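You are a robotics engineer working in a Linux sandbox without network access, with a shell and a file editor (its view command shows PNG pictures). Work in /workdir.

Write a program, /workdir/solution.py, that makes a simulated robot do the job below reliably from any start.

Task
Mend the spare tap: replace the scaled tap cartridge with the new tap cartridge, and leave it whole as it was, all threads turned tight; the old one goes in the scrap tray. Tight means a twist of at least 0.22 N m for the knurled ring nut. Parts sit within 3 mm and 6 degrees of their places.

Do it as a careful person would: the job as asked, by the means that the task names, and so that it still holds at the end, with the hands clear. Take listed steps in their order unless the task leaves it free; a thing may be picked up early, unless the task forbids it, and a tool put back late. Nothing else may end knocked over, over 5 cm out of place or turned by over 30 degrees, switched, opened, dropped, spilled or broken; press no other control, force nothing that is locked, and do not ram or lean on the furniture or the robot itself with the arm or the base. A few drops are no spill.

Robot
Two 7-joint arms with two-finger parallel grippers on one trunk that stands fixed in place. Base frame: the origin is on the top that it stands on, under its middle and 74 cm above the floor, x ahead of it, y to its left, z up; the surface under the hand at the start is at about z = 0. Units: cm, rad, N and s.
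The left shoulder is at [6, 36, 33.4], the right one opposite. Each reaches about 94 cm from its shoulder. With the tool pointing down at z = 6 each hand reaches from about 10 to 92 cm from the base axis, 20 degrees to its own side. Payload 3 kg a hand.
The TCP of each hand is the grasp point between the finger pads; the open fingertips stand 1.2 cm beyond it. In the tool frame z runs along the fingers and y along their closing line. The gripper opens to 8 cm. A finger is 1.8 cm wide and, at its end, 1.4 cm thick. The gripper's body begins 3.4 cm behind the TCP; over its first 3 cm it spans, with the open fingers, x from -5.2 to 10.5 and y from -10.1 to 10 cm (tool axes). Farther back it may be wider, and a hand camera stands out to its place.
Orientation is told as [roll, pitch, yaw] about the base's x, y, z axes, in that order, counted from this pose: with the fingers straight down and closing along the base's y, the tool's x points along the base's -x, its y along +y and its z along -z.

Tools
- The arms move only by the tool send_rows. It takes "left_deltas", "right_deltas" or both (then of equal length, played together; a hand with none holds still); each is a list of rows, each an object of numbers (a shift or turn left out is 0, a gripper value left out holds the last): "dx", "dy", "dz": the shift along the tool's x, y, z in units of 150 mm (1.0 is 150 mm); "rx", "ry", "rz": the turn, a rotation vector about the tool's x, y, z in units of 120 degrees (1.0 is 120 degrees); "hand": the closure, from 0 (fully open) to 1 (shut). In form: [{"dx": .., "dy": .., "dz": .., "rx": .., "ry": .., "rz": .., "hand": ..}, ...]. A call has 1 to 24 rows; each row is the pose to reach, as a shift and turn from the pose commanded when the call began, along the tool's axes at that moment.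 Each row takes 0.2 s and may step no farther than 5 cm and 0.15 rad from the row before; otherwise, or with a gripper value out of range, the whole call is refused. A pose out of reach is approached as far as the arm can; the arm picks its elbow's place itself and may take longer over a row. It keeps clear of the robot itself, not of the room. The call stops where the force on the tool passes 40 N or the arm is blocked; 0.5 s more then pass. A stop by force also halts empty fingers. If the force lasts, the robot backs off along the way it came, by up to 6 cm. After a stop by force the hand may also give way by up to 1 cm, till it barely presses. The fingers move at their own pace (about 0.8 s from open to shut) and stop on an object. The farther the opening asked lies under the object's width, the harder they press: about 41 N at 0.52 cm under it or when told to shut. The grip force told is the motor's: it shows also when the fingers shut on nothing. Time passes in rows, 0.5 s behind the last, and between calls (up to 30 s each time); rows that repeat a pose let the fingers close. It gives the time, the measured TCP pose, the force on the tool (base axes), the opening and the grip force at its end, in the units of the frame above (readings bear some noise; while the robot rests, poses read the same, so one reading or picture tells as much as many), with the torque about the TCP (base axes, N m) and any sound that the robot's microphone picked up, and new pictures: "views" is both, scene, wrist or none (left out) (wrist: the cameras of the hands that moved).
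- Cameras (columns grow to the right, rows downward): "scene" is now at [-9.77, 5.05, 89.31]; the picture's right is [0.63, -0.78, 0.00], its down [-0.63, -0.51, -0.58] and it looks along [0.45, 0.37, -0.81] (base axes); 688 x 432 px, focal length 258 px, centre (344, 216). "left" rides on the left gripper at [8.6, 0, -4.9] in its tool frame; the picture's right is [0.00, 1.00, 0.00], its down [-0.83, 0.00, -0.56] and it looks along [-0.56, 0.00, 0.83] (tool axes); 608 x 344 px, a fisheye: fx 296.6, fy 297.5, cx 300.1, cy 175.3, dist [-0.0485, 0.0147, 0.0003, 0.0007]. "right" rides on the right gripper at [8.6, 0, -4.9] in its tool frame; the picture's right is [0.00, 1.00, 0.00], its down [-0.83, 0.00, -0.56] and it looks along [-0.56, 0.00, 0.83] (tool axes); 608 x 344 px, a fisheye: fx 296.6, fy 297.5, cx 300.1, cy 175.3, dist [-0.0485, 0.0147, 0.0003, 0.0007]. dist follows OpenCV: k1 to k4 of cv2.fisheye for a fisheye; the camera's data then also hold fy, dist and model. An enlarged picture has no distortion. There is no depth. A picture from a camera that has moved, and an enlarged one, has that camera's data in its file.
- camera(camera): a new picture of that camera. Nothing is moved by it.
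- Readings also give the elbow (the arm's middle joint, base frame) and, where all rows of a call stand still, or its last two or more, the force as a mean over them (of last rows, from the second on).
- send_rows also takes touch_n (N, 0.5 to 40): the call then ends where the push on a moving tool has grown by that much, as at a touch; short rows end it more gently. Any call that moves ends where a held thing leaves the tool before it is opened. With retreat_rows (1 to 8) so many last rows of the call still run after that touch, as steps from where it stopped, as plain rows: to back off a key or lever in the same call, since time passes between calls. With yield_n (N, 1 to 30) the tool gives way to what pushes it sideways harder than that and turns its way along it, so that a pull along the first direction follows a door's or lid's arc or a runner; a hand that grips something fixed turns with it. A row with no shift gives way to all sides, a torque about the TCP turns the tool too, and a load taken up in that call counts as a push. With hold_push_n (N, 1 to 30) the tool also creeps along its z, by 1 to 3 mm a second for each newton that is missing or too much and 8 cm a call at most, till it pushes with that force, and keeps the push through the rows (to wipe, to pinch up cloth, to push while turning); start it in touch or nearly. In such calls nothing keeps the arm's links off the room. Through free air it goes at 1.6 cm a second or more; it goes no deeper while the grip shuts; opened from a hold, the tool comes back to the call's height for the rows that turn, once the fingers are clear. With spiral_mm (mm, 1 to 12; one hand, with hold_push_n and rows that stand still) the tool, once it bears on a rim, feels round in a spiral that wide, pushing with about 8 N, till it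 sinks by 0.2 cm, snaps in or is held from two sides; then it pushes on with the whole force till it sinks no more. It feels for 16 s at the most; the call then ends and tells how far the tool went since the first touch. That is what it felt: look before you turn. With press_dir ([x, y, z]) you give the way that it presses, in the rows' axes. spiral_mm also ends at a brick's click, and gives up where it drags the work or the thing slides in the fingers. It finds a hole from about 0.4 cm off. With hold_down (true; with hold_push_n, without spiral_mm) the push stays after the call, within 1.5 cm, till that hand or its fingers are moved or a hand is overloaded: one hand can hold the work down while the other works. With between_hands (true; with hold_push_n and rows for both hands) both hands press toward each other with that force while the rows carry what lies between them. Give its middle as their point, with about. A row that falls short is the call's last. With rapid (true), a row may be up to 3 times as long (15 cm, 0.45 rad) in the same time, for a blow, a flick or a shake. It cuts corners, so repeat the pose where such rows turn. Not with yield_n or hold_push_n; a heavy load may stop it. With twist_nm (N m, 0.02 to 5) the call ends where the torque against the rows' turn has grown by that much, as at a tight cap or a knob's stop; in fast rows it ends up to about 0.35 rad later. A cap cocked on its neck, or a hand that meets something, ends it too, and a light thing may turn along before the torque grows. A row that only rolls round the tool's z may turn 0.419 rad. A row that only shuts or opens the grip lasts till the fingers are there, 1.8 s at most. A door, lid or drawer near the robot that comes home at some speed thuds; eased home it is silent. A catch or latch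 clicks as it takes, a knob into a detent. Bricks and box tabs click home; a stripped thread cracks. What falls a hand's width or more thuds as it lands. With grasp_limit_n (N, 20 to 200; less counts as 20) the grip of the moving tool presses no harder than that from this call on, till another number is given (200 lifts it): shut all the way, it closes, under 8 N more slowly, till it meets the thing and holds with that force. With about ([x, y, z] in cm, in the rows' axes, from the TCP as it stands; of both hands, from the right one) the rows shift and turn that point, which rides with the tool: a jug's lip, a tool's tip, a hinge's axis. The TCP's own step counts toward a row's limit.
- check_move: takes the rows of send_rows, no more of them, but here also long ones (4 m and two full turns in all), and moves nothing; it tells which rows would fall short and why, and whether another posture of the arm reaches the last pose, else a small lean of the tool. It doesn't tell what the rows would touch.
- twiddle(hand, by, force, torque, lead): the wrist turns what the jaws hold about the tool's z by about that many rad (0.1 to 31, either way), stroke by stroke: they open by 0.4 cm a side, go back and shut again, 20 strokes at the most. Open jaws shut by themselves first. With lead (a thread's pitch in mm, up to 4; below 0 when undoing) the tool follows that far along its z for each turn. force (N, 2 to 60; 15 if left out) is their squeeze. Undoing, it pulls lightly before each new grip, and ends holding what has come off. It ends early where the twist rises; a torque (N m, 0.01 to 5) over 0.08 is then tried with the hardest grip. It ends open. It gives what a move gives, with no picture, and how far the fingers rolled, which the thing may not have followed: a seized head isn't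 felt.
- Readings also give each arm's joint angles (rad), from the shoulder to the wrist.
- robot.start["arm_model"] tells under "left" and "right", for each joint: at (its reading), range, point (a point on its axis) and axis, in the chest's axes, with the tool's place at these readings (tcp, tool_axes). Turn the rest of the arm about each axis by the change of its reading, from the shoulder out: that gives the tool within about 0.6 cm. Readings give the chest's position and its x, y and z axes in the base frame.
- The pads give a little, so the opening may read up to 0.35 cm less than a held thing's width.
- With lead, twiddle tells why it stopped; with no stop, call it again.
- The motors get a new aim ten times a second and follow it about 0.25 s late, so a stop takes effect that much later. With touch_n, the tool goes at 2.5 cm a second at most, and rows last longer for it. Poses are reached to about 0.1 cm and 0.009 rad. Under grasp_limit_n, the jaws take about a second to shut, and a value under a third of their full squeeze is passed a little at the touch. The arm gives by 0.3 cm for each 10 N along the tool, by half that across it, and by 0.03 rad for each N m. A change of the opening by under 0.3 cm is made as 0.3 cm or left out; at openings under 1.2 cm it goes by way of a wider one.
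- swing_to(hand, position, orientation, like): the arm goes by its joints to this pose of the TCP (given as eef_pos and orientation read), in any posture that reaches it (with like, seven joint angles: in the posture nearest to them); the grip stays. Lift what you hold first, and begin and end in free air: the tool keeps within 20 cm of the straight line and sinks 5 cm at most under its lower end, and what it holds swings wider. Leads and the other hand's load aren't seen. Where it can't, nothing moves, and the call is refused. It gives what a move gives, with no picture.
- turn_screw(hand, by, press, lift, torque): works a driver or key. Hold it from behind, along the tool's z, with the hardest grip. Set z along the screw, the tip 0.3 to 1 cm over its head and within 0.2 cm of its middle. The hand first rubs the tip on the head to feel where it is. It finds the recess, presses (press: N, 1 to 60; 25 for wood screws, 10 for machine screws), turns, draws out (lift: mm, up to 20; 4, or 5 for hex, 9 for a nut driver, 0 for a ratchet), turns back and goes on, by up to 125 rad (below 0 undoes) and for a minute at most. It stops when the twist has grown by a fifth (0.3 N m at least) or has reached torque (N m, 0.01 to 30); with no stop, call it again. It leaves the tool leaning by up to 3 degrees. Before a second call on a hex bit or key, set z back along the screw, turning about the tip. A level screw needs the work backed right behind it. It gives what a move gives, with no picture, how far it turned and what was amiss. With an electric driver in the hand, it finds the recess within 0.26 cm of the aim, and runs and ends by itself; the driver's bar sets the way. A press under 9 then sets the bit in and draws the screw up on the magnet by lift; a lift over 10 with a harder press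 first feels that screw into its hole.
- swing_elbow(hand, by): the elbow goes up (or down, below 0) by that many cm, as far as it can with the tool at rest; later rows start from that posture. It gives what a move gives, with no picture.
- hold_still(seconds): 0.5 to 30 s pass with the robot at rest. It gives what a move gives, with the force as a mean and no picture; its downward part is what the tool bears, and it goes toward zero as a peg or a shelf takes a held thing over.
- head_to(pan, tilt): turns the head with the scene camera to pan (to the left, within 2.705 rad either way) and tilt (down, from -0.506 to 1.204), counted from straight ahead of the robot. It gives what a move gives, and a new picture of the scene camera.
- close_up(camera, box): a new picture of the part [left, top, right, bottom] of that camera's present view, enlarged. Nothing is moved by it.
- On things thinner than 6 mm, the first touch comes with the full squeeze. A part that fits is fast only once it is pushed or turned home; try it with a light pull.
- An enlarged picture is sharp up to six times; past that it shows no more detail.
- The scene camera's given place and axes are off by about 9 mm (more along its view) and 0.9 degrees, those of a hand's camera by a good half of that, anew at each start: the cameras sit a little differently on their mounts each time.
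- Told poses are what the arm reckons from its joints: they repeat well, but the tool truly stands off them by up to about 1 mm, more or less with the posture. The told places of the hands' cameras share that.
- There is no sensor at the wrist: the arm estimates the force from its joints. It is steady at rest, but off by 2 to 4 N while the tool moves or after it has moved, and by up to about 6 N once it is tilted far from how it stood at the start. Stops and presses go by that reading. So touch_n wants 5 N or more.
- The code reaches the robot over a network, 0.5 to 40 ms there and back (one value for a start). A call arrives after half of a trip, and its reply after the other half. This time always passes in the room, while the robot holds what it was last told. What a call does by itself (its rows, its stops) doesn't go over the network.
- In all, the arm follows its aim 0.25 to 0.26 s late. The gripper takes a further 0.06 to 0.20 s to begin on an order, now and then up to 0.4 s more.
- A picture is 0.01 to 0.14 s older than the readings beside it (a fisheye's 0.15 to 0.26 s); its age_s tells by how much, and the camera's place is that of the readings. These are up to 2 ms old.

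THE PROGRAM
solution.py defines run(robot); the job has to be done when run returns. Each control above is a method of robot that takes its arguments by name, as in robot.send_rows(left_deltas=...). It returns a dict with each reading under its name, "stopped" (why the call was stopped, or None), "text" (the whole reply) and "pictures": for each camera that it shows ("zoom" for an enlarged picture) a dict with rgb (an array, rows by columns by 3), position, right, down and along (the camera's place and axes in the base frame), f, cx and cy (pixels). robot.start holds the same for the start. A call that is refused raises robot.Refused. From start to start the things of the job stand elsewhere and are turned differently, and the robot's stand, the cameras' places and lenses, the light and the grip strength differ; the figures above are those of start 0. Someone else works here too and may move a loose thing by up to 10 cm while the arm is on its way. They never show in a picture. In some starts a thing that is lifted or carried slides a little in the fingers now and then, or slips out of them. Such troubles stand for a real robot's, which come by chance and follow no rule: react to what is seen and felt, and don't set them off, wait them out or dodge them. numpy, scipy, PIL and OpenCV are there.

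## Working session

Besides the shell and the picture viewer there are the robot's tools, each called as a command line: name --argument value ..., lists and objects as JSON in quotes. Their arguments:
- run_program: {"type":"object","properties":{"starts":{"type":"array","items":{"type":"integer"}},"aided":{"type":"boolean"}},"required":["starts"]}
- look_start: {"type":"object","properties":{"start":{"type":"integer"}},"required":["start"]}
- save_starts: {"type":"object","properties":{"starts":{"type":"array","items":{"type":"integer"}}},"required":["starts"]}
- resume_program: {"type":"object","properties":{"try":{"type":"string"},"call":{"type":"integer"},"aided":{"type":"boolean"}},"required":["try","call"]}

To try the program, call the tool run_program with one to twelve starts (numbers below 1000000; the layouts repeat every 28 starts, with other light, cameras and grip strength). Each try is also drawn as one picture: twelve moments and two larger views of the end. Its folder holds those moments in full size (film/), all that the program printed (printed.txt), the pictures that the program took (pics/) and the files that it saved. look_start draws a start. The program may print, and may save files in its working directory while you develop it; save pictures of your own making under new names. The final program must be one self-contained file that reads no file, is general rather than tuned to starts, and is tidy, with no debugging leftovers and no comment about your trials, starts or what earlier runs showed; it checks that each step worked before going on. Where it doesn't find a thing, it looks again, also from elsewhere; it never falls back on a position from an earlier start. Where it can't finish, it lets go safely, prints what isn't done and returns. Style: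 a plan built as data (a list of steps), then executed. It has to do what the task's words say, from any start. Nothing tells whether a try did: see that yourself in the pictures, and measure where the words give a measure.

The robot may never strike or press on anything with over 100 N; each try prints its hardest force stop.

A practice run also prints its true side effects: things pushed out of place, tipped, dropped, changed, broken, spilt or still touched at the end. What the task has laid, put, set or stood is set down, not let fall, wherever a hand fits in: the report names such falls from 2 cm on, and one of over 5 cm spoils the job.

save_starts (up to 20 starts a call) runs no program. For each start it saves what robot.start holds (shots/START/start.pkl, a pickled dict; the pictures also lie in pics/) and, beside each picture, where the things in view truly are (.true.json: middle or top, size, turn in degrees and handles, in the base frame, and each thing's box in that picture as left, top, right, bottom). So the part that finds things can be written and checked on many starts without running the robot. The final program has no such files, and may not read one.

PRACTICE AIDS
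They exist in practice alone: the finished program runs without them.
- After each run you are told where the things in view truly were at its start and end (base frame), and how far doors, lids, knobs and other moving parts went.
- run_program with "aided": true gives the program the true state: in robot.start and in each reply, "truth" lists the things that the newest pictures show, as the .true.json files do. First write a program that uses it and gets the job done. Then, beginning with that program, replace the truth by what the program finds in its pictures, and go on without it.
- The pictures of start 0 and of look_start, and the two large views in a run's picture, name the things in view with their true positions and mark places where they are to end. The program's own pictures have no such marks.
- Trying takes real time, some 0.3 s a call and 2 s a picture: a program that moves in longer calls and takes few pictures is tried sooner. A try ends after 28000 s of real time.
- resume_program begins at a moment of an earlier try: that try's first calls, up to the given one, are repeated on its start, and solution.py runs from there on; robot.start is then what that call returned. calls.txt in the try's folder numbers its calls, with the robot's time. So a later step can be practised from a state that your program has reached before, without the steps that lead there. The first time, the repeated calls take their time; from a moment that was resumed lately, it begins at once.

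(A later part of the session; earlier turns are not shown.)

```bash
cd /workdir; python3 dev/slide.py 026 027 028 | cut -c1-170
```

```text
026_start11 66 travel:rig handle [ 3.18 -0.08  0.02] -> [3.28 0.29 0.11] d [0.09 0.37 0.09] tilt 3 3 hand tilt 0 gap 4.17
026_start11 143 travel:rig ring nut [ 0.1 -0.1 -1.2] -> [-0.35  0.07 -1.22] d [-0.45  0.17 -0.02] tilt 0 0 hand tilt 0 gap 3.8
026_start11 347 travel:rig handle [3.32 0.21 0.16] -> [ 3.27 -0.15  0.15] d [-0.05 -0.36 -0.01] tilt 0 0 hand tilt 0 gap 4.17
026_start13 85 lift_off:r dome cover [-0.06  0.02 -0.5 ] -> [-0.01 -0.05 -0.77] d [ 0.05 -0.07 -0.27] tilt 0 1 hand tilt 0 gap 4.7
026_start15 294 travel:rig new cartridge [ 0.85  0.1  -3.27] -> [  6.02  -0.93 -20.97] d [  5.17  -1.03 -17.69] tilt 0 0 hand tilt 14 gap 0.0
026_start19 60 lift_off:r handle [ 3.28 -0.07  0.03] -> [ 3.46 -0.07 -1.83] d [ 0.18 -0.   -1.86] tilt 3 12 hand tilt 0 gap 4.09
026_start19 90 travel:rig dome cover [ 0.17 -0.12 -0.51] -> [ 0.02 -0.01 -1.58] d [-0.14  0.11 -1.07] tilt 0 2 hand tilt 0 gap 4.62
026_start19 193 travel:rig new cartridge [ 0.01  0.28 -3.41] -> [ -9.65   6.81 -27.56] d [ -9.66   6.53 -24.16] tilt 0 98 hand tilt 0 gap 0.0
026_start8 239 travel:rig new cartridge [-0.09  0.06 -1.31] -> [-0.08  0.05 -1.66] d [ 0.01 -0.01 -0.35] tilt 0 0 hand tilt 0 gap 2.3
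026_start8 378 travel:rig dome cover [ 0.13 -0.04 -0.96] -> [ 0.1  -0.01 -1.31] d [-0.03  0.02 -0.35] tilt 1 0 hand tilt 1 gap 4.62
027_start18 137 travel:rig ring nut [ 0.15  0.05 -1.1 ] -> [-0.11 -0.07 -1.18] d [-0.26 -0.12 -0.08] tilt 0 0 hand tilt 0 gap 3.7
027_start18 244 travel:rig ring nut [ 0.06 -0.12 -1.21] -> [ 0.15  0.15 -1.19] d [0.09 0.27 0.02] tilt 0 0 hand tilt 0 gap 3.7
027_start19 89 travel:rig dome cover [ 0.03 -0.03 -0.54] -> [-0.08 -0.04 -0.82] d [-0.11 -0.01 -0.28] tilt 0 0 hand tilt 0 gap 4.65
027_start19 223 travel:rig new cartridge [ 0.25  0.04 -3.39] -> [ -1.12  -1.32 -17.4 ] d [ -1.37  -1.36 -14.01] tilt 0 0 hand tilt 0 gap 0.0
027_start22 91 travel:rig dome cover [-0.02  0.06 -0.51] -> [ 0.01  0.03 -1.  ] d [ 0.03 -0.03 -0.49] tilt 0 0 hand tilt 1 gap 4.64
027_start22 314 travel:rig new cartridge [-0.07 -0.02 -3.36] -> [ -0.12   0.54 -15.76] d [ -0.05   0.56 -12.4 ] tilt 0 0 hand tilt 0 gap 0.0
027_start22 435 travel:rig dome cover [ 0.04  0.08 -0.42] -> [ 0.06  0.05 -1.4 ] d [ 0.02 -0.03 -0.98] tilt 0 0 hand tilt 0 gap 4.61
027_start23 209 travel:lef new cartridge [ 1.03  0.06 -0.62] -> [  4.45   5.65 -15.74] d [  3.42   5.59 -15.12] tilt 0 0 hand tilt 29 gap 0.0
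027_start25 281 travel:rig new cartridge [-0.25  0.03 -3.35] -> [ 0.09 -0.   -3.36] d [ 0.34 -0.03 -0.01] tilt 0 1 hand tilt 0 gap 0.86
027_start25 309 travel:rig ring nut [ 0.08  0.08 -1.18] -> [-0.17 -0.09 -1.15] d [-0.24 -0.16  0.03] tilt 0 1 hand tilt 0 gap 3.7
027_start25 399 travel:rig handle [3.33 1.15 0.13] -> [3.3  0.88 0.09] d [-0.04 -0.27 -0.04] tilt 0 0 hand tilt 0 gap 4.14
028_start1 126 travel:rig dome cover [ 0.25  0.2  -0.54] -> [ 0.02 -0.08 -0.48] d [-0.23 -0.28  0.06] tilt 0 1 hand tilt 0 gap 4.7
028_start22 67 travel:rig handle [ 3.23 -0.95  0.  ] -> [ 3.46 -0.73 -0.02] d [ 0.23  0.22 -0.02] tilt 3 3 hand tilt 0 gap 4.12
028_start22 163 lift_off:r scaled cartridge [-0.01  0.22 -3.42] -> [-0.04  0.12 -7.97] d [-0.03 -0.1  -4.55] tilt 0 0 hand tilt 0 gap 0.0
028_start23 143 travel:rig ring nut [ 0.04 -0.01 -1.06] -> [ -1.54   1.63 -12.26] d [ -1.58   1.64 -11.2 ] tilt 0 180 hand tilt 1 gap 0.65
028_start23 181 travel:rig ring nut [-0.17  0.   -0.8 ] -> [ 0.11 -1.22 -7.19] d [ 0.28 -1.22 -6.39] tilt 180 180 hand tilt 0 gap 0.36
028_start23 220 travel:rig ring nut [ 0.39  0.02 -1.22] -> [ 0.28  0.22 -9.08] d [-0.11  0.2  -7.86] tilt 180 180 hand tilt 0 gap 0.0
028_start23 259 travel:rig ring nut [ 0.28  0.07 -1.3 ] -> [ 0.34  0.01 -1.93] d [ 0.06 -0.06 -0.63] tilt 180 179 hand tilt 0 gap 3.31
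```

```bash
cd /workdir; ls; ls src dev; wc -l src/*; cat dev/mk.sh
```

```text
dev
pics
runs
shots
solution.py
src
start0
tune1.txt
tune2.txt
dev:
aided1.py
cal.py
cal2.py
chart.py
collect.py
e1.py
ed.py
elb.py
env.py
err.py
ev.py
geo.py
geo2.py
geo3.py
hook.py
kin.py
lg.py
lib0.py
logs.py
mk.sh
mont.py
show.py
slide.py
t_dots.py
t_fit.py
t_fit2.py
t_load.py
t_look.py
t_new.py
t_sight.py
t_sp.py
t_sur.py
t_sur2.py
t_sur3.py
tr.py
tune.py
vis.py
why.py

src:
a_base.py
b_hand.py
c_view.py
d_room.py
e_parts.py
f_find.py
g_job.py
  107 src/a_base.py
  241 src/b_hand.py
  251 src/c_view.py
   61 src/d_room.py
  131 src/e_parts.py
  183 src/f_find.py
  749 src/g_job.py
 1723 total
cd /workdir; cat src/a_base.py src/c_view.py src/d_room.py src/e_parts.py src/b_hand.py src/f_find.py src/g_job.py > solution.py
[ "$1" = final ] || sed "s/__INJECT__/[$2]/" dev/hook.py >> solution.py
python3 -c "exec(open('solution.py').read())"
```

```bash
cd /workdir; cat src/a_base.py src/c_view.py src/d_room.py
```

```text
"""Mend the spare tap: take off handle, dome and ring nut, swap the cartridge, put all back.

Poses are 4 x 4 matrices in the base frame, in cm. A part's frame has its origin under its axis,
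z up and x along its lever or key. A hand's frame has its origin at the TCP, z up toward the wrist,
y along the closing line, and the camera on the side of -x.
"""
import re
from collections import namedtuple
from contextlib import suppress
from dataclasses import dataclass, replace
from functools import cached_property
from itertools import islice

import cv2
import numpy as np
from numpy.linalg import inv, norm
from scipy.optimize import least_squares
from scipy.spatial import cKDTree
from scipy.spatial.transform import Rotation

PI = np.pi
UP = np.array([0.0, 0.0, 1.0])


class Setback(Exception):
    """A step went wrong in a way that a new try may mend."""


class Misheld(Setback):
    """A part lies in the fingers so that it has to be put down and taken anew."""


class Failure(Exception):
    """The job cannot be finished."""


# ---------------------------------------------------------------- poses

def rotation(vector):
    return Rotation.from_rotvec(vector).as_matrix()


def pose(at=(0, 0, 0), yaw=0.0, lean=(0, 0)):
    """A frame turned by yaw about the vertical, then leant by a level rotation vector."""
    frame = np.eye(4)
    frame[:3, :3] = rotation([lean[0], lean[1], 0]) @ rotation([0, 0, yaw])
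    frame[:3, 3] = at
    return frame


def lean_of(frame):
    up = frame[:3, 2]
    side = np.hypot(up[0], up[1])
    if side < 1e-9:
        return np.array([0.0 if up[2] > 0 else PI, 0.0])
    return np.array([-up[1], up[0]]) * np.arctan2(side, up[2]) / side


def yaw_of(frame):
    level = pose(lean=-lean_of(frame)) @ frame
    return np.arctan2(level[1, 0], level[0, 0])


def tilt_of(frame):
    return norm(lean_of(frame))


def place_of(frame):
    return frame[:3, 3]


def apart(one, other):
    """The level distance between two frames."""
    return norm((place_of(one) - place_of(other))[:2])


def raised(frame, by):
    return pose((0, 0, by)) @ frame


def backed(frame, by):
    """A hand's pose, drawn back along its own axis."""
    return frame @ pose((0, 0, by))


def pitched(angle):
    return pose(lean=(0, angle))


def wrap(angle):
    return (angle + PI) % (2 * PI) - PI


def carry(frame, points):
    return np.asarray(points, float) @ frame[:3, :3].T + frame[:3, 3]


def grid(*axes):
    return np.stack(np.meshgrid(*axes, indexing='ij'), -1).reshape(-1, len(axes))


def span(reach, step):
    """Evenly spaced values from -reach to reach, with 0 among them."""
    count = int(np.ceil(reach / step - 1e-9))
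    return np.linspace(-reach, reach, 2 * count + 1)


# ---------------------------------------------------------------- pictures

def told_frame(picture):
    frame = pose(picture['position'])
    axes = np.stack([picture['right'], picture['down'], picture['along']], 1)
    frame[:3, :3] = Rotation.from_matrix(axes).as_matrix()
    return frame


def nudge(change):
    """A frame from a shift and a rotation vector."""
    frame = pose(change[:3])
    frame[:3, :3] = rotation(change[3:])
    return frame


def blur(image, sigma):
    return cv2.GaussianBlur(image, (0, 0), sigma)


def disc(radius):
    size = 2 * int(round(radius)) + 1
    return cv2.getStructuringElement(cv2.MORPH_ELLIPSE, (size, size))


def sample(image, pixels):
    """The image's values at pixels of any array shape; zero outside it."""
    flat = np.asarray(pixels, np.float32).reshape(-1, 2)
    padded = np.resize(flat, (len(flat) // 2048 + 1, 2048, 2))
    values = cv2.remap(image, padded, None, cv2.INTER_LINEAR).reshape(-1, *image.shape[2:])
    return values[:len(flat)].reshape(*pixels.shape[:-1], *image.shape[2:])


class View:
    """A picture with its camera, and the solids (shape, pose) that the hand carries before it."""

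    def __init__(self, picture, mount=np.eye(4), screens=(), cast=(0, 0, 0)):
        self.rgb = np.asarray(picture['rgb'], np.uint8)
        self.told = told_frame(picture)
        self.frame = self.told @ mount
        self.screens, self.cast = list(screens), np.float32(cast)
        self.f = picture['f']
        self.focal = np.array([picture['f'], picture.get('fy', picture['f'])])
        self.centre = np.array([picture['cx'], picture['cy']])
        self.bend = picture['dist'] if picture.get('model') == 'fisheye' else None
        self.fields = {}

    @property
    def eye(self):
        return place_of(self.frame)

    def project(self, points):
        local = (points - self.eye) @ self.frame[:3, :3]
        if self.bend is None:
            return local[..., :2] / np.maximum(local[..., 2:], 1e-3) * self.focal + self.centre
        off = np.hypot(local[..., :1], local[..., 1:2]) + 1e-9
        angle = np.arctan2(off, local[..., 2:])
        angle = angle * np.polyval([*self.bend[::-1], 1], angle * angle)
        return local[..., :2] * angle / off * self.focal + self.centre

    def shows(self, pixels):
        return np.all((pixels > 3) & (pixels < np.array(self.rgb.shape[1::-1]) - 4), axis=-1)

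    def scale_at(self, point):
        """Pixels for each cm at a point."""
        depth = norm(point - self.eye)
        return self.f / (depth if self.bend is not None else max((point - self.eye) @ self.frame[:3, 2], 1.0))

    @cached_property
    def shade(self):
        """Logarithmic colours, in which a shadow changes all channels alike."""
        return np.log(blur(self.rgb.astype(np.float32), 1.0) + 12)

    @cached_property
    def tints(self):
        """The same without the colour cast of camera and light."""
        return self.shade - self.cast

    @cached_property
    def detail(self):
        grey = self.shade.mean(2)
        return grey - blur(grey, 2.5)

    @cached_property
    def clear(self):
        """1 where the picture shows the room, 0 at its dark rim and on the screens."""
        mask = (self.rgb.max(2) > 3).astype(np.uint8)
        mask = cv2.morphologyEx(mask, cv2.MORPH_CLOSE, disc(6))
        for shape, at in self.screens:
            for piece in shape.pieces:
                corners = self.project(carry(at, piece))
                cv2.fillConvexPoly(mask, cv2.convexHull(np.clip(corners, -3000, 3000).astype(np.int32)), 0)
        return cv2.erode(mask, disc(8), borderValue=0).astype(np.float32)

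    def edges(self, sigma=0):
        """Edge strength (0 to 1) times the doubled direction of the edge's normal, spread by sigma pixels."""
        if not self.fields:
            du, dv = (cv2.Sobel(self.shade, cv2.CV_32F, *order, scale=1 / 8) for order in ((1, 0), (0, 1)))
            field = np.dstack([(du * du - dv * dv).sum(2), 2 * (du * dv).sum(2)])
            size = norm(field, axis=2) + 1e-12
            steep = np.sqrt(size)
            crest = (steep / cv2.dilate(steep, disc(2))) ** 4
            floor = max(3.5 * np.median(steep), 0.012)
            self.fields[0] = field * (crest / (size + floor ** 2))[..., None].astype(np.float32)
        if sigma not in self.fields:
            self.fields[sigma] = blur(self.fields[0], sigma) * np.float32(np.hypot(sigma, 0.7) / 0.7)
        return self.fields[sigma]


# ---------------------------------------------------------------- shapes, and fitting them to pictures

class Shape:
    """A solid made of a turned profile, (radius, height) from the foot round the outside, and of boxes.

    rings are further level circles, (centre, radius), that show on it.
    """

    CELL = 0.02

    def __init__(self, profile=(), boxes=(), rings=(), step=0.15):
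        self.profile = np.array(profile, float).reshape(-1, 2)
        self.boxes = [(frame, inv(frame), np.array(half)) for frame, half in boxes]
        self.section = np.zeros((1, 1), np.uint8)
        points, tangents, rings, self.flanks = [], [], list(rings), np.zeros((0, 4))
        if len(profile):
            self.section = np.zeros((self.profile.max(0)[::-1] / self.CELL + 4).astype(int), np.uint8)
            cv2.fillPoly(self.section, [np.rint(self.profile / self.CELL + [0, 1]).astype(np.int32)], 1)
            self.section = cv2.erode(self.section, disc(2))
            runs = np.roll(self.profile, -1, 0) - self.profile
            slopes = np.arctan2(runs[:, 1], runs[:, 0])
            for (radius, height), run, slope, before in zip(self.profile, runs, slopes, np.roll(slopes, 1)):
                for part in np.arange(0.5, max(norm(run) / step, 1)) / max(np.ceil(norm(run) / step), 1):
                    self.flanks = np.vstack([self.flanks, [*((radius, height) + part * run), np.sin(slope), -np.cos(slope)]])
                if radius > 0 and abs(wrap(slope - before)) > 0.4:
                    rings.append(((0, 0, height), radius))
        for centre, radius in rings:
            ring = np.exp(2j * PI * np.linspace(0, 1, max(int(2 * PI * radius / step), 20), endpoint=False))
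            points.append(np.stack([ring.real, ring.imag, np.zeros(len(ring))], 1) * radius + centre)
            tangents.append(np.stack([-ring.imag, ring.real, np.zeros(len(ring))], 1))
        self.pieces = [np.concatenate(points)] if points else []
        for frame, _, half in self.boxes:
            self.pieces.append(carry(frame, grid(*[(-size, size) for size in half])))
            for axis in range(3):
                lines = [span(half[k] - step / 2, step) if k == axis else [-half[k], half[k]] for k in range(3)]
                points.append(carry(frame, grid(*lines)))
                tangents.append(np.tile(frame[:3, axis], (len(points[-1]), 1)))
        self.creases = np.concatenate(points), np.concatenate(tangents)
        self.reach = norm(self.creases[0], axis=1).max()

    def holds(self, points):
        cell = np.rint(np.stack([points[..., 2] / self.CELL + 1, np.hypot(points[..., 0], points[..., 1]) / self.CELL]))
        rows, columns = (np.clip(index, 0, size - 1).astype(int) for index, size in zip(cell, self.section.shape))
        inside = self.section[rows, columns] > 0
        for _, back, half in self.boxes:
            inside |= np.all(np.abs(carry(back, points)) < half - 0.02, axis=-1)
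        return inside

    def hides(self, points, eye):
        toward = (eye - points) / norm(eye - points, axis=1, keepdims=True)
        nearest = -np.sum(points * toward, 1)
        close = norm(points + nearest[:, None] * toward, axis=1) < self.reach + 0.5
        steps = np.maximum(nearest[close, None] - self.reach, 0) + np.arange(0, 2 * self.reach, 0.17)
        hidden = np.zeros(len(points), bool)
        hidden[close] = self.holds(points[close, None] + steps[..., None] * toward[close, None]).any(1)
        return hidden

    def outline(self, view, frame, most=1000, screens=()):
        """Points and tangents, in the shape's frame, of the edges that a view would show."""
        eye = carry(inv(frame), view.eye)
        radius, height, out, up = self.flanks[np.abs(self.flanks[:, 2]) > 0.05].T
        cosine = (radius - up * (eye[2] - height) / out) / max(np.hypot(*eye[:2]), 1e-6)
        points, tangents = [self.creases[0]], [self.creases[1]]
        for sign in (1, -1):
            side = np.exp(1j * (np.arctan2(eye[1], eye[0]) + sign * np.arccos(np.clip(cosine, -1, 1))))
            limb = np.stack([radius * side.real, radius * side.imag, height], 1)
            along = np.cross(np.stack([out * side.real, out * side.imag, up], 1), eye - limb)
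            points.append(limb[np.abs(cosine) < 1])
            tangents.append((along / norm(along, axis=1, keepdims=True))[np.abs(cosine) < 1])
        points, tangents = np.concatenate(points), np.concatenate(tangents)
        every = max(len(points) // (2 * most), 1)
        points, tangents = points[::every], tangents[::every]
        ray = (eye - points) / norm(eye - points, axis=1, keepdims=True)
        seen = view.shows(view.project(carry(frame, points))) & (np.abs(np.sum(ray * tangents, 1)) < 0.93)
        for shape, at in [(self, frame), *view.screens, *screens]:
            seen[seen] = ~shape.hides(carry(inv(at) @ frame, points[seen]), carry(inv(at), view.eye))
        return points[seen], tangents[seen]


class Group:
    """Shapes that keep their places in one frame, among other solids (shape, pose) that may hide them."""

    def __init__(self, members, screens=()):
        self.members, self.screens = list(members), list(screens)

    def outline(self, view, frame, most=1000):
        points, tangents = [], []
        for shape, at in self.members:
            others = [(other, frame @ place) for other, place in self.members if other is not shape]
            own, along = shape.outline(view, frame @ at, most, others + self.screens)
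            points.append(carry(at, own))
            tangents.append(along @ at[:3, :3].T)
        return np.concatenate(points), np.concatenate(tangents)


def trace(view, frames, points, tangents):
    """Pixels and unit normals of an outline, for one pose or a stack of poses."""
    turned = np.swapaxes(frames[..., :3, :3], -1, -2)
    placed = points @ turned + frames[..., None, :3, 3]
    pixels = view.project(placed)
    along = view.project(placed + 0.02 * tangents @ turned) - pixels
    return pixels, along[..., ::-1] * [1, -1] / (norm(along, axis=-1, keepdims=True) + 1e-9)


def response(field, pixels, normals):
    """How well the picture's edges at the pixels agree with the normals."""
    value = sample(field, pixels)
    u, v = normals[..., 0], normals[..., 1]
    return np.minimum(value[..., 0] * (u * u - v * v) + value[..., 1] * 2 * u * v, 1.0)


def refine(views, shape, frame, freedom, pivot=None, reach=0.3):
    """Draw a pose onto the pictures' edges; gives it with a score from 0 to 1.

    freedom: how far it may shift along and turn about the axes of pivot (its own frame if left out).
    """
    pivot = frame if pivot is None else pivot
    freedom, change, local = np.array(freedom, float), np.zeros(6), inv(pivot) @ frame
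    free = np.flatnonzero(freedom)
    for number, width in enumerate(np.geomspace(reach, 0.02, 9)):
        if number % 3 == 0:
            outlines = [shape.outline(view, frame) for view in views]
        slopes, misses, found = [np.diag(1 / freedom[free])], [-change[free] / freedom[free]], []
        for view, outline in zip(views, outlines):
            scale = view.scale_at(place_of(frame))
            sigma = max(width * scale, 1.0)
            pixels, normals = trace(view, frame, *outline)
            offsets = span(2.5 * sigma, 0.7)
            agree = response(view.edges(), pixels[:, None] + offsets[:, None] * normals[:, None], normals[:, None])
            agree = np.maximum(agree, 0) * np.exp(-0.5 * (offsets / (1.3 * sigma)) ** 2)
            weight = agree ** 4 + 1e-12
            found.append(agree.max(1))
            trust = found[-1] / (4 * sigma)
            moved = np.stack([pivot @ nudge(change + 1e-3 * np.eye(6)[k]) @ local for k in free])
            slopes.append(trust[:, None] * np.sum((trace(view, moved, *outline)[0] - pixels) * normals, -1).T * 1e3)
            misses.append(trust * (weight @ offsets) / weight.sum(1))
        change[free] += np.linalg.lstsq(np.concatenate(slopes), np.concatenate(misses), rcond=None)[0]
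        frame = pivot @ nudge(change) @ local
    found = np.concatenate(found)
    return frame, found.sum() / (len(found) + 15)


# ---------------------------------------------------------------- room for the hand

class Block:
    """An obstacle: a rounded rectangle in plan, solid from the table up to its top."""

    def __init__(self, frame, half, radius, top):
        self.back = inv(pose((*place_of(frame)[:2], 0), yaw_of(frame)))
        self.half, self.radius, self.top = np.array(half, float), radius, top

    def beside(self, points):
        over = np.abs(carry(self.back, points)[..., :2]) - self.half
        return norm(np.maximum(over, 0), axis=-1) + np.minimum(over.max(-1), 0) - self.radius

    def distance(self, points):
        side, above = self.beside(points), points[..., 2] - self.top
        return np.hypot(np.maximum(side, 0), np.maximum(above, 0)) + np.minimum(np.maximum(side, above), 0)


class Heap:
    """An obstacle known by points on it, each the top of a column that stands on the table."""

    def __init__(self, points, cell):
        cells = np.unique(np.round(points / cell), axis=0) * cell
        columns = [cells[cells[:, 2] >= drop] - drop * UP for drop in np.arange(0, cells[:, 2].max() + 0.1, 2 * cell)]
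        self.tree = cKDTree(np.unique(np.concatenate(columns), axis=0))
        self.feet = cKDTree(cells[:, :2])
        self.margin, self.top = cell / 2, cells[:, 2].max()

    def beside(self, points):
        return self.feet.query(points[..., :2])[0] - self.margin

    def distance(self, points):
        return np.minimum(self.tree.query(points, distance_upper_bound=4)[0], 4) - self.margin


def clearance(obstacles, points):
    """The least distance between points and obstacles, counted up to 3 cm."""
    return min(obstacle.distance(points[points[:, 2] < obstacle.top + 3]).min(initial=3.0) for obstacle in obstacles)


def slab(xs, ys, z, step=1.0):
    return grid(*[np.linspace(a, b, int(np.ceil(abs(b - a) / step)) + 1) for a, b in (xs, ys)], [z])


HAND_BODY = np.concatenate([
    slab((-3.2, 3.2), (-10.1, 10.1), 3.4, 1.3),         # the gripper's body
    slab((3.2, 5.2), (-2.2, 2.2), 3.4),                 # the box on its back
    slab((-11.5, -3.2), (-2.2, 2.2), 3.6, 1.3),         # the camera
    slab((-7.0, 7.0), (-8.0, 8.0), 11.0, 2.7),          # the wrist
    slab((-8.0, 8.0), (-8.0, 8.0), 19.0, 4.0)])


def hand_points(gap):
    """Points all over the underside of a hand."""
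    inner = gap / 2
    finger = np.concatenate([slab((-0.9, 0.9), (inner, inner + 1.4), -1.2, 0.9),
                             slab((-1.0, 1.0), (inner + 1.2, inner + 2.2), 1.0),
                             slab((-1.0, 1.0), (inner + 2.2, inner + 3.2), 2.4)])
    return np.concatenate([HAND_BODY, finger, finger * [1, -1, 1]])
```

```bash
cd /workdir; cat src/e_parts.py src/b_hand.py
```

```text
# ---------------------------------------------------------------- the parts

Grip = namedtuple('Grip', 'height width yaws along', defaults=[None, 0.0])      # without yaws: all round
Grasp = namedtuple('Grasp', 'frame grip cost')          # frame: the hand's pose in the part's frame

# What a grasp is good for: to mount a part, to stand it upright, to lay it on its side, or only to shift it.
USES = MOUNT, STAND, LAY, SHIFT = range(4)


@dataclass(eq=False)
class Part:
    name: str
    shape: Shape
    seat: np.ndarray        # its pose in the tap's frame
    entry: float            # how far it rises from there till it is clear of the tap
    grips: list             # the first serves for mounting
    tint: object = None     # a measure of its colour

    def __post_init__(self):
        self.keyed = bool(self.shape.boxes)
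        self.round = Shape(self.shape.profile)
        hoops = [(r * np.cos(a), r * np.sin(a), z) for r, z in self.shape.flanks[::4, :2] for a in span(PI, 0.4)]
        self.points = np.concatenate([self.shape.creases[0][::3], hoops])
        self.height = self.points[:, 2].max()
        self.radius, length = self.shape.profile.max(0)
        self.middle = UP * length / 2
        self.rests = [pose()] + [pose((0, 0, self.radius), yaw) @ pitched(PI / 2) @ pose(-self.middle)
                                 for yaw in np.arange(16) * PI / 8]
        if length < 2 * self.radius:
            self.rests.append(pose((0, 0, length)) @ pitched(PI))

    def limit(self, freedom):
        """A freedom of movement, without the yaw if that does not show."""
        return np.array(freedom) * [1, 1, 1, 1, 1, self.keyed]

    def among(self, screens):
        return Group([(self.shape, np.eye(4))], screens)

    def grasps(self, up, use):
        """The grasps of one use from about one direction, in which only the finger pads meet the part."""
        for rank, grip in enumerate(self.grips[:1] if use == MOUNT else self.grips):
            for yaw in grip.yaws or np.arctan2(up[1], up[0]) + ALL_ROUND:
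                line = pose((grip.along, 0, grip.height), yaw)
                ahead, _, above = up @ line[:3, :3]
                for lean, shallow in [(0, 0)] if use == MOUNT else grid(span(0.9, 0.1), (0, 0.6)):
                    frame = backed(line @ pitched(lean + np.arctan2(ahead, above) * (use != MOUNT)), shallow)
                    slant = np.arccos(np.clip(up @ frame[:3, 2], -1, 1))
                    if slant < SLANT and self.lies_between(frame, grip.width):
                        best_use, rest = self.put_down(frame, grip.width)
                        if use in (MOUNT, best_use):
                            strain = 3 * slant + 2 * tilt_of(rest @ frame) + 3 * abs(np.sin(2 * tilt_of(rest)))
                            yield Grasp(frame, grip, rank + strain + 2 * shallow)

    def lies_between(self, held, width):
        """Whether it is well between the pads of a hand at the pose `held`, and meets nothing else of the hand."""
        x, y, z = carry(inv(held), self.points).T
        between = (np.abs(x) < 1.15) & (z > -1.35)
        return (z.max() < 3.1 and np.abs(y[between]).max(initial=0) < width / 2 + 0.35
                and np.abs(y[between & (z > -0.8)]).max(initial=0) > width / 2 - 0.15)

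    def put_down(self, held, width):
        """The best that a hand at the pose `held` can do with the part, as (use, its pose as it meets the table)."""
        axis, points = lean_of(held) / max(tilt_of(held), 1e-6), hand_points(width + 2)
        tipping = np.arctan2(self.radius, self.middle[2])
        tilts = ([(STAND, tilt) for tilt in np.arange(0, 0.6 * tipping, 0.1)]
                 + [(LAY, PI / 2 + tilt) for tilt in (0, -0.1, 0.1, -0.2, 0.2, -0.3, 0.3)])
        for use, tilt in tilts + [(SHIFT, tilt_of(held))]:
            rest = pose(lean=-tilt * axis)
            rest = raised(rest, -carry(rest, self.points)[:, 2].min())
            if use == SHIFT or tilt_of(rest @ held) < SLANT and carry(rest @ held, points)[:, 2].min() > 0.25:
                return use, rest


def box(at, half, pitch=0.0):
    return pose(at) @ pitched(pitch), half


def finger_shape(gap):
    return Shape(boxes=[box((0, side * (gap / 2 + out), z), half) for side in (1, -1) for out, z, half in
                        ((0.7, -0.15, (0.9, 0.7, 1.05)), (1.8, 1.5, (1.05, 0.8, 0.6)), (2.6, 2.9, (1.05, 0.9, 0.8)))],
                 step=0.6)


def redness(tints):
    return tints[..., 0] - tints[..., 1] - np.abs(tints[..., 1] - tints[..., 2])


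def blueness(tints):
    return 1.5 * (tints[..., 2] - tints[..., 1])


def yellowness(tints):
    return tints[..., 1] - tints[..., 2]


ALL_ROUND = np.arange(12) * PI / 6
SQUARE = [0, PI / 2, PI, -PI / 2]
SLANT = 0.92        # the most that a hand leans from the vertical
DOTS = np.array([(0, -0.5, 2.6), (0, 0.5, 2.6)])        # the red and the blue dot on the handle
HUB = [(2.1, 0)] + [(2.1 * np.cos(a) ** 0.8, 1.91 + 0.7 * np.sin(a) ** 0.9) for a in np.linspace(0, PI / 2, 24)]

HANDLE = Part('handle', Shape([(0, 0)] + HUB, [box((4.96, 0, 2.58), (3.4, 0.87, 0.18), -0.16)],
                              [(dot, 0.21) for dot in DOTS] * 3),
              pose((0, 0, 13.4)), 1.6,
              [Grip(1.6, 4.17, [0, 0.3, -0.3]), Grip(1.6, 4.17), Grip(0.8, 4.17), Grip(2.7, 1.74, [0, PI], along=5.5)])
DOME = Part('dome cover', Shape([(2.1, 0), (2.37, 0), (2.37, 1.73), (1.88, 2.21), (1.04, 2.21), (1.04, 1.65),
                                 (2.1, 1.65)]),
            pose((0, 0, 11.2)), 3.8, [Grip(1.6, 4.66), Grip(0.65, 4.66)])
NUT = Part('ring nut', Shape([(1.27, 0), (1.57, 0), (1.64, 0.83), (1.86, 0.83), (1.86, 2.19), (1.81, 2.33),
                              (1.27, 2.33)]),
           pose((0, 0, 10.4)), 4.6, [Grip(2.3, 3.76), Grip(1.5, 3.76), Grip(0.8, 3.76)], yellowness)
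NEW = Part('new cartridge', Shape([(0, 0), (1.75, 0), (1.75, 3.74), (1.2, 3.74), (1.2, 5.89), (1.1, 5.99), (0, 5.99)],
                                  [box((0, 0, 7.14), (0.45, 0.45, 1.14)), box((1.81, 0, 2.09), (0.25, 0.24, 1.66))]),
           pose((0, 0, 6.6), PI / 2), 4.6,
           [Grip(7.6, 0.85, SQUARE), Grip(5.5, 2.37), Grip(8.3, 0.85, SQUARE), Grip(1.9, 3.55)], blueness)
OLD = replace(NEW, name='scaled cartridge', tint=None)

BODY = Shape([(1.8, 8.6), (2.35, 8.6), (2.35, 11.2), (1.8, 11.2)])
BASE = Shape([(0, 2), (2.35, 2), (2.35, 8.6), (0, 8.6)], [box((0, 0, 1), (5.5, 4.5, 1))], step=0.3)
SPOUT = Shape(boxes=[box((8.4, 0, 7.4), (6.3, 1.1, 1.1), -0.2)], step=0.6)
TAP_TOP = 15.0                      # of the cartridge's stem
THREAD, PITCH = 0.45, 0.15          # the ring nut's travel, and its share for each turn
TIGHT = 0.22                        # N m
BASE_HALF = (5.5, 4.5)
TRAY_HALF, TRAY_FLOOR = np.array([6.75, 5.0]), 0.4

RESTING = (0.5, 0.5, 0.03, 0, 0, 0.1)           # how a part that was put down may differ from a guess
FALLEN = (0.5, 0.5, 0.4, 0.15, 0.15, 0.15)      # one that fell
HELD = (0.25, 0.25, 0.3, 0.02, 0.03, 0.04)      # and one in the fingers


# ---------------------------------------------------------------- the hands

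class Link:
    """The robot with its newest readings."""

    def __init__(self, robot):
        self.robot = robot
        self.reading = robot.start
        self.heard = ''

    def call(self, name, **arguments):
        try:
            reply = getattr(self.robot, name)(**arguments)
        except self.robot.Refused as refusal:
            raise Setback(f'{name} was refused: {refusal}') from None
        if 'left_eef_pos' in reply:
            self.reading = reply
        self.heard += ' '.join(re.findall(r'heard: .*', reply['text']))
        return reply


class Hand:
    """One arm, moved in base-frame poses. `aim` follows the pose that it was last told."""

    FLIP = np.array([-1.0, 1.0, -1.0])      # between the hand's frame and the tool's axes
    CAMERA = np.array([[0, 0.8268, 0.5625, -8.6], [1, 0, 0, 0], [0, 0.5625, -0.8268, 4.9], [0, 0, 0, 1]])
    UPPER_ARM, FOREARM = 32.7, 39.3

    def __init__(self, link, side):
        self.link, self.side = link, side
        start = link.robot.start
        model = start['arm_model'][side]
        self.shoulder = np.add(model['point'][0], start['chest position'])[:2]
        self.shoulder_height = model['point'][1][2] + start['chest position'][2]
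        self.wrist_range = np.array(model['range'][6])
        self.stroke = self.wrist_range + [0.45, -0.45]
        self.sense = 1 if side == 'left' else -1        # wrist angle gained for each rad of yaw
        self.lens = start['pictures'][side]
        self.mount = np.eye(4)                          # the camera's offset from its told place
        self.calibrated = False
        first = View(self.lens)
        self.cast = np.median(first.shade[first.clear > 0], 0)
        self.rested = None                              # the reading after the last pause
        self.part, self.width = None, 0.0               # what it holds, and how wide that is
        self.load = self.gripped = None                 # the part's pose in the hand: now, and when it was taken
        self.offset = np.zeros(3)                       # from the told TCP to the pictures' frame
        miss, along = first.eye - place_of(self.pose @ self.CAMERA), first.frame[:3, 2]
        self.camera = self.CAMERA @ pose(UP * miss[2] / along[2])       # it may sit farther along its view
        self.offset = first.eye - place_of(self.pose @ self.camera)
        self.aim = self.pose

    def read(self, name):
        return np.array(self.link.reading[f'{self.side}_{name}'], float)

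    @property
    def pose(self):
        frame = pose(self.read('eef_pos') + self.offset)
        frame[:3, :3] = Rotation.from_euler('xyz', self.read('orientation')).as_matrix()
        return frame

    @property
    def gap(self):
        return float(self.read('finger_gap'))

    @property
    def wrist(self):
        return self.read('joint angles')[6]

    def bearing(self, frame):
        """Direction from the shoulder to the wrist when the hand has this pose."""
        x, y = carry(frame, [0, 0, 20.7])[:2] - self.shoulder
        return np.arctan2(y, x)

    def wrist_at(self, goal):
        """The wrist angle to expect at a pose, taken the way round that suits the joint's range."""
        turn = yaw_of(goal) - self.bearing(goal) - yaw_of(self.aim) + self.bearing(self.aim)
        middle = self.wrist_range.mean()
        return middle + wrap(self.wrist + self.sense * turn - middle)

    def wrist_room(self, goal):
        angle = self.wrist_at(goal)
        return min(angle - self.wrist_range[0], self.wrist_range[1] - angle)

    def turn_to(self, goal):
        return abs(self.wrist_at(goal) - self.wrist)

    def route(self, goals, step=4.0, turn_step=0.125, start=None):
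        """Poses along straight lines through the goals."""
        poses, start = [], self.aim if start is None else start
        for goal in goals:
            turn = (self.sense * (self.wrist_at(goal) - self.wrist_at(start))
                    + self.bearing(goal) - self.bearing(start))
            shift, lean = place_of(goal) - place_of(start), lean_of(goal) - lean_of(start)
            count = max(1, int(np.ceil(max(norm(shift) / step, np.hypot(turn, norm(lean)) / turn_step))))
            poses += [pose(place_of(start) + part * shift, yaw_of(start) + part * turn, lean_of(start) + part * lean)
                      for part in np.arange(1, count + 1) / count]
            start = goal
        return poses

    def raise_elbow(self):
        """Bring an elbow that has drifted aside, toward the walls, back over the arm."""
        x, y = self.read('elbow')[:2] - self.shoulder
        bearing = self.bearing(self.aim)
        if abs(y * np.cos(bearing) - x * np.sin(bearing)) > 8 and tilt_of(self.aim) < 0.6:
            self.link.call('swing_elbow', hand=self.side, by=15)

    def swing(self, goal, posture):
        """Go to a pose by the joints, ending near a posture."""
        angles = Rotation.from_matrix(goal[:3, :3]).as_euler('xyz')
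        self.link.call('swing_to', hand=self.side, position=(place_of(goal) - self.offset).tolist(),
                       orientation=angles.tolist(), like=list(posture))
        self.aim = self.pose

    def rows(self, poses):
        rows, turn = [], np.zeros(3)
        for frame in poses:
            change = inv(self.aim) @ frame
            least = Rotation.from_matrix(change[:3, :3]).as_rotvec()
            whole = 2 * PI * least / max(norm(least), 1e-9)
            turn = min((least, least - whole, least + whole), key=lambda other: norm(other - turn))
            values = np.r_[place_of(change) * self.FLIP / 15, turn * self.FLIP / np.radians(120)]
            rows.append(dict(zip(('dx', 'dy', 'dz', 'rx', 'ry', 'rz'), map(float, values))))
        return rows

    def arm_at(self, goal):
        """How far the arm is stretched at a pose (1: straight), and how far its wrist is bent down."""
        wrist = carry(goal, [0, 0, 20.7]) - [*self.shoulder, self.shoulder_height]
        level = wrist - goal[:3, 2] * (wrist @ goal[:3, 2])
        wrist -= 8.8 * level / norm(level)
        length, out = norm(wrist), wrist[:2] / norm(wrist[:2])
        at_wrist = np.arccos(min((length ** 2 + self.FOREARM ** 2 - self.UPPER_ARM ** 2) / (2 * length * self.FOREARM), 1))
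        forearm_slope = np.arcsin(wrist[2] / length) - at_wrist - 0.2
        return length / (self.FOREARM + self.UPPER_ARM), forearm_slope - np.arctan2(-goal[2, 2], -goal[:2, 2] @ out)

    def suits(self, *goals):
        """A quick guess whether poses are within the arm's length and the wrist's range."""
        for goal in goals:
            stretch, bend = self.arm_at(goal)
            if self.wrist_room(goal) < 0.3 or not 0.29 < stretch < 0.985 or bend < 0.15:
                return False
        return True

    @property
    def folded(self):
        """Whether the wrist has turned over, after which it cannot point the hand down everywhere."""
        twist, bend = self.read('joint angles')[4:6]
        return abs(twist) > 2.0 or bend < 0

    def reaches(self, *goals):
        rows = self.rows(self.route(goals, 60.0, 0.8))
        reply = self.link.call('check_move', **{self.side + '_deltas': rows})
        return 'every row is in reach' in reply['text']

    def play(self, poses, closure=None, **options):
        """Run through the poses. The reply gains 'short': whether the hand ended off its way."""
        for first in range(0, len(poses), 24):
            batch = poses[first:first + 24]
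            rows = self.rows(batch)
            if closure is not None:
                rows = [dict(row, hand=float(closure)) for row in rows]
            reply = self.link.call('send_rows', **{self.side + '_deltas': rows}, **options)
            short = bool(reply['stopped']) or 'out of reach' in reply['text']
            self.aim = self.pose if short or 'hold_push_n' in options else batch[-1]
            if short:
                break
        if self.part and not self.grips():
            raise Setback(f'the {self.part.name} left the fingers')
        return dict(reply, short=short)

    def move(self, *goals, step=4.0, **options):
        """A move that is meant to touch nothing."""
        reply = self.play(self.route(goals, step), **options)
        if reply['short']:
            raise Setback(f"the {self.side} hand was held up: {reply['stopped'] or 'out of reach'}")

    def rise_to(self, height):
        self.play(self.route([raised(self.aim, max(height - place_of(self.aim)[2], 0))]))

    def settle(self, goal):
        """Make up for what a free hand is still off its goal."""
        self.aim = self.pose
        if norm(place_of(goal) - place_of(self.aim)) > 0.05:
            self.move(goal, step=1.0)

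    def feel(self, goal, force, step):
        """Go toward a pose until something is touched; tells whether it was."""
        return bool(self.play(self.route([goal], step), touch_n=force)['stopped'])

    def press(self, force, **options):
        return self.play([self.aim] * 4, hold_push_n=force, **options)

    def roll(self, angle, rise=0.0, step=0.4, **options):
        """Turn about the hand's own axis, anticlockwise from above."""
        count = max(1, int(np.ceil(abs(angle) / step)))
        parts = np.arange(1, count + 1) / count
        return self.play([self.aim @ pose((0, 0, rise * part), angle * part) for part in parts], **options)

    def open(self, gap=8.0):
        self.part = None
        if abs(self.gap - gap) > 0.25:
            self.play([self.aim], closure=np.clip(1 - gap / 8, 0, 1))
        if norm(place_of(self.pose) - place_of(self.aim)) > 0.15:
            self.aim = self.pose

    def shut(self, force=200):
        self.play([self.aim], closure=1, grasp_limit_n=force)

    def holds(self, part, load):
        self.part, self.load, self.gripped = part, load, load

    def grips(self):
        return abs(self.gap - self.width) < 0.45

    def points(self, wider=0.0):
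        """Points on the hand and on what it holds."""
        load = [carry(self.load, self.part.points)] if self.part else []
        return np.concatenate([hand_points(self.gap + wider)] + load)

    def picture(self, name, **arguments):
        """A view taken at rest."""
        if self.link.reading is not self.rested:
            self.rested = self.link.call('hold_still', seconds=0.5)
        picture = next(iter(self.link.call(name, camera=self.side, **arguments)['pictures'].values()))
        screens = [(finger_shape(self.gap), self.pose)]
        if self.part:
            screens.append((self.part.shape, self.pose @ self.load))
        return View(picture, self.mount, screens, self.cast)

    def view(self):
        return self.picture('camera')

    def zoom(self, point, radius):
        """An enlarged view of a ball round a point."""
        eye = View(self.lens)
        eye.frame = self.pose @ self.camera @ self.mount
        height, width = self.lens['rgb'].shape[:2]
        half = int(np.clip(eye.f * radius / norm(point - place_of(eye.frame)), 50, height // 2 - 1))
        u, v = np.clip(eye.project(point), half, [width - half, height - half]).astype(int).tolist()
        return self.picture('close_up', box=[u - half, v - half, u + half, v + half])
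```

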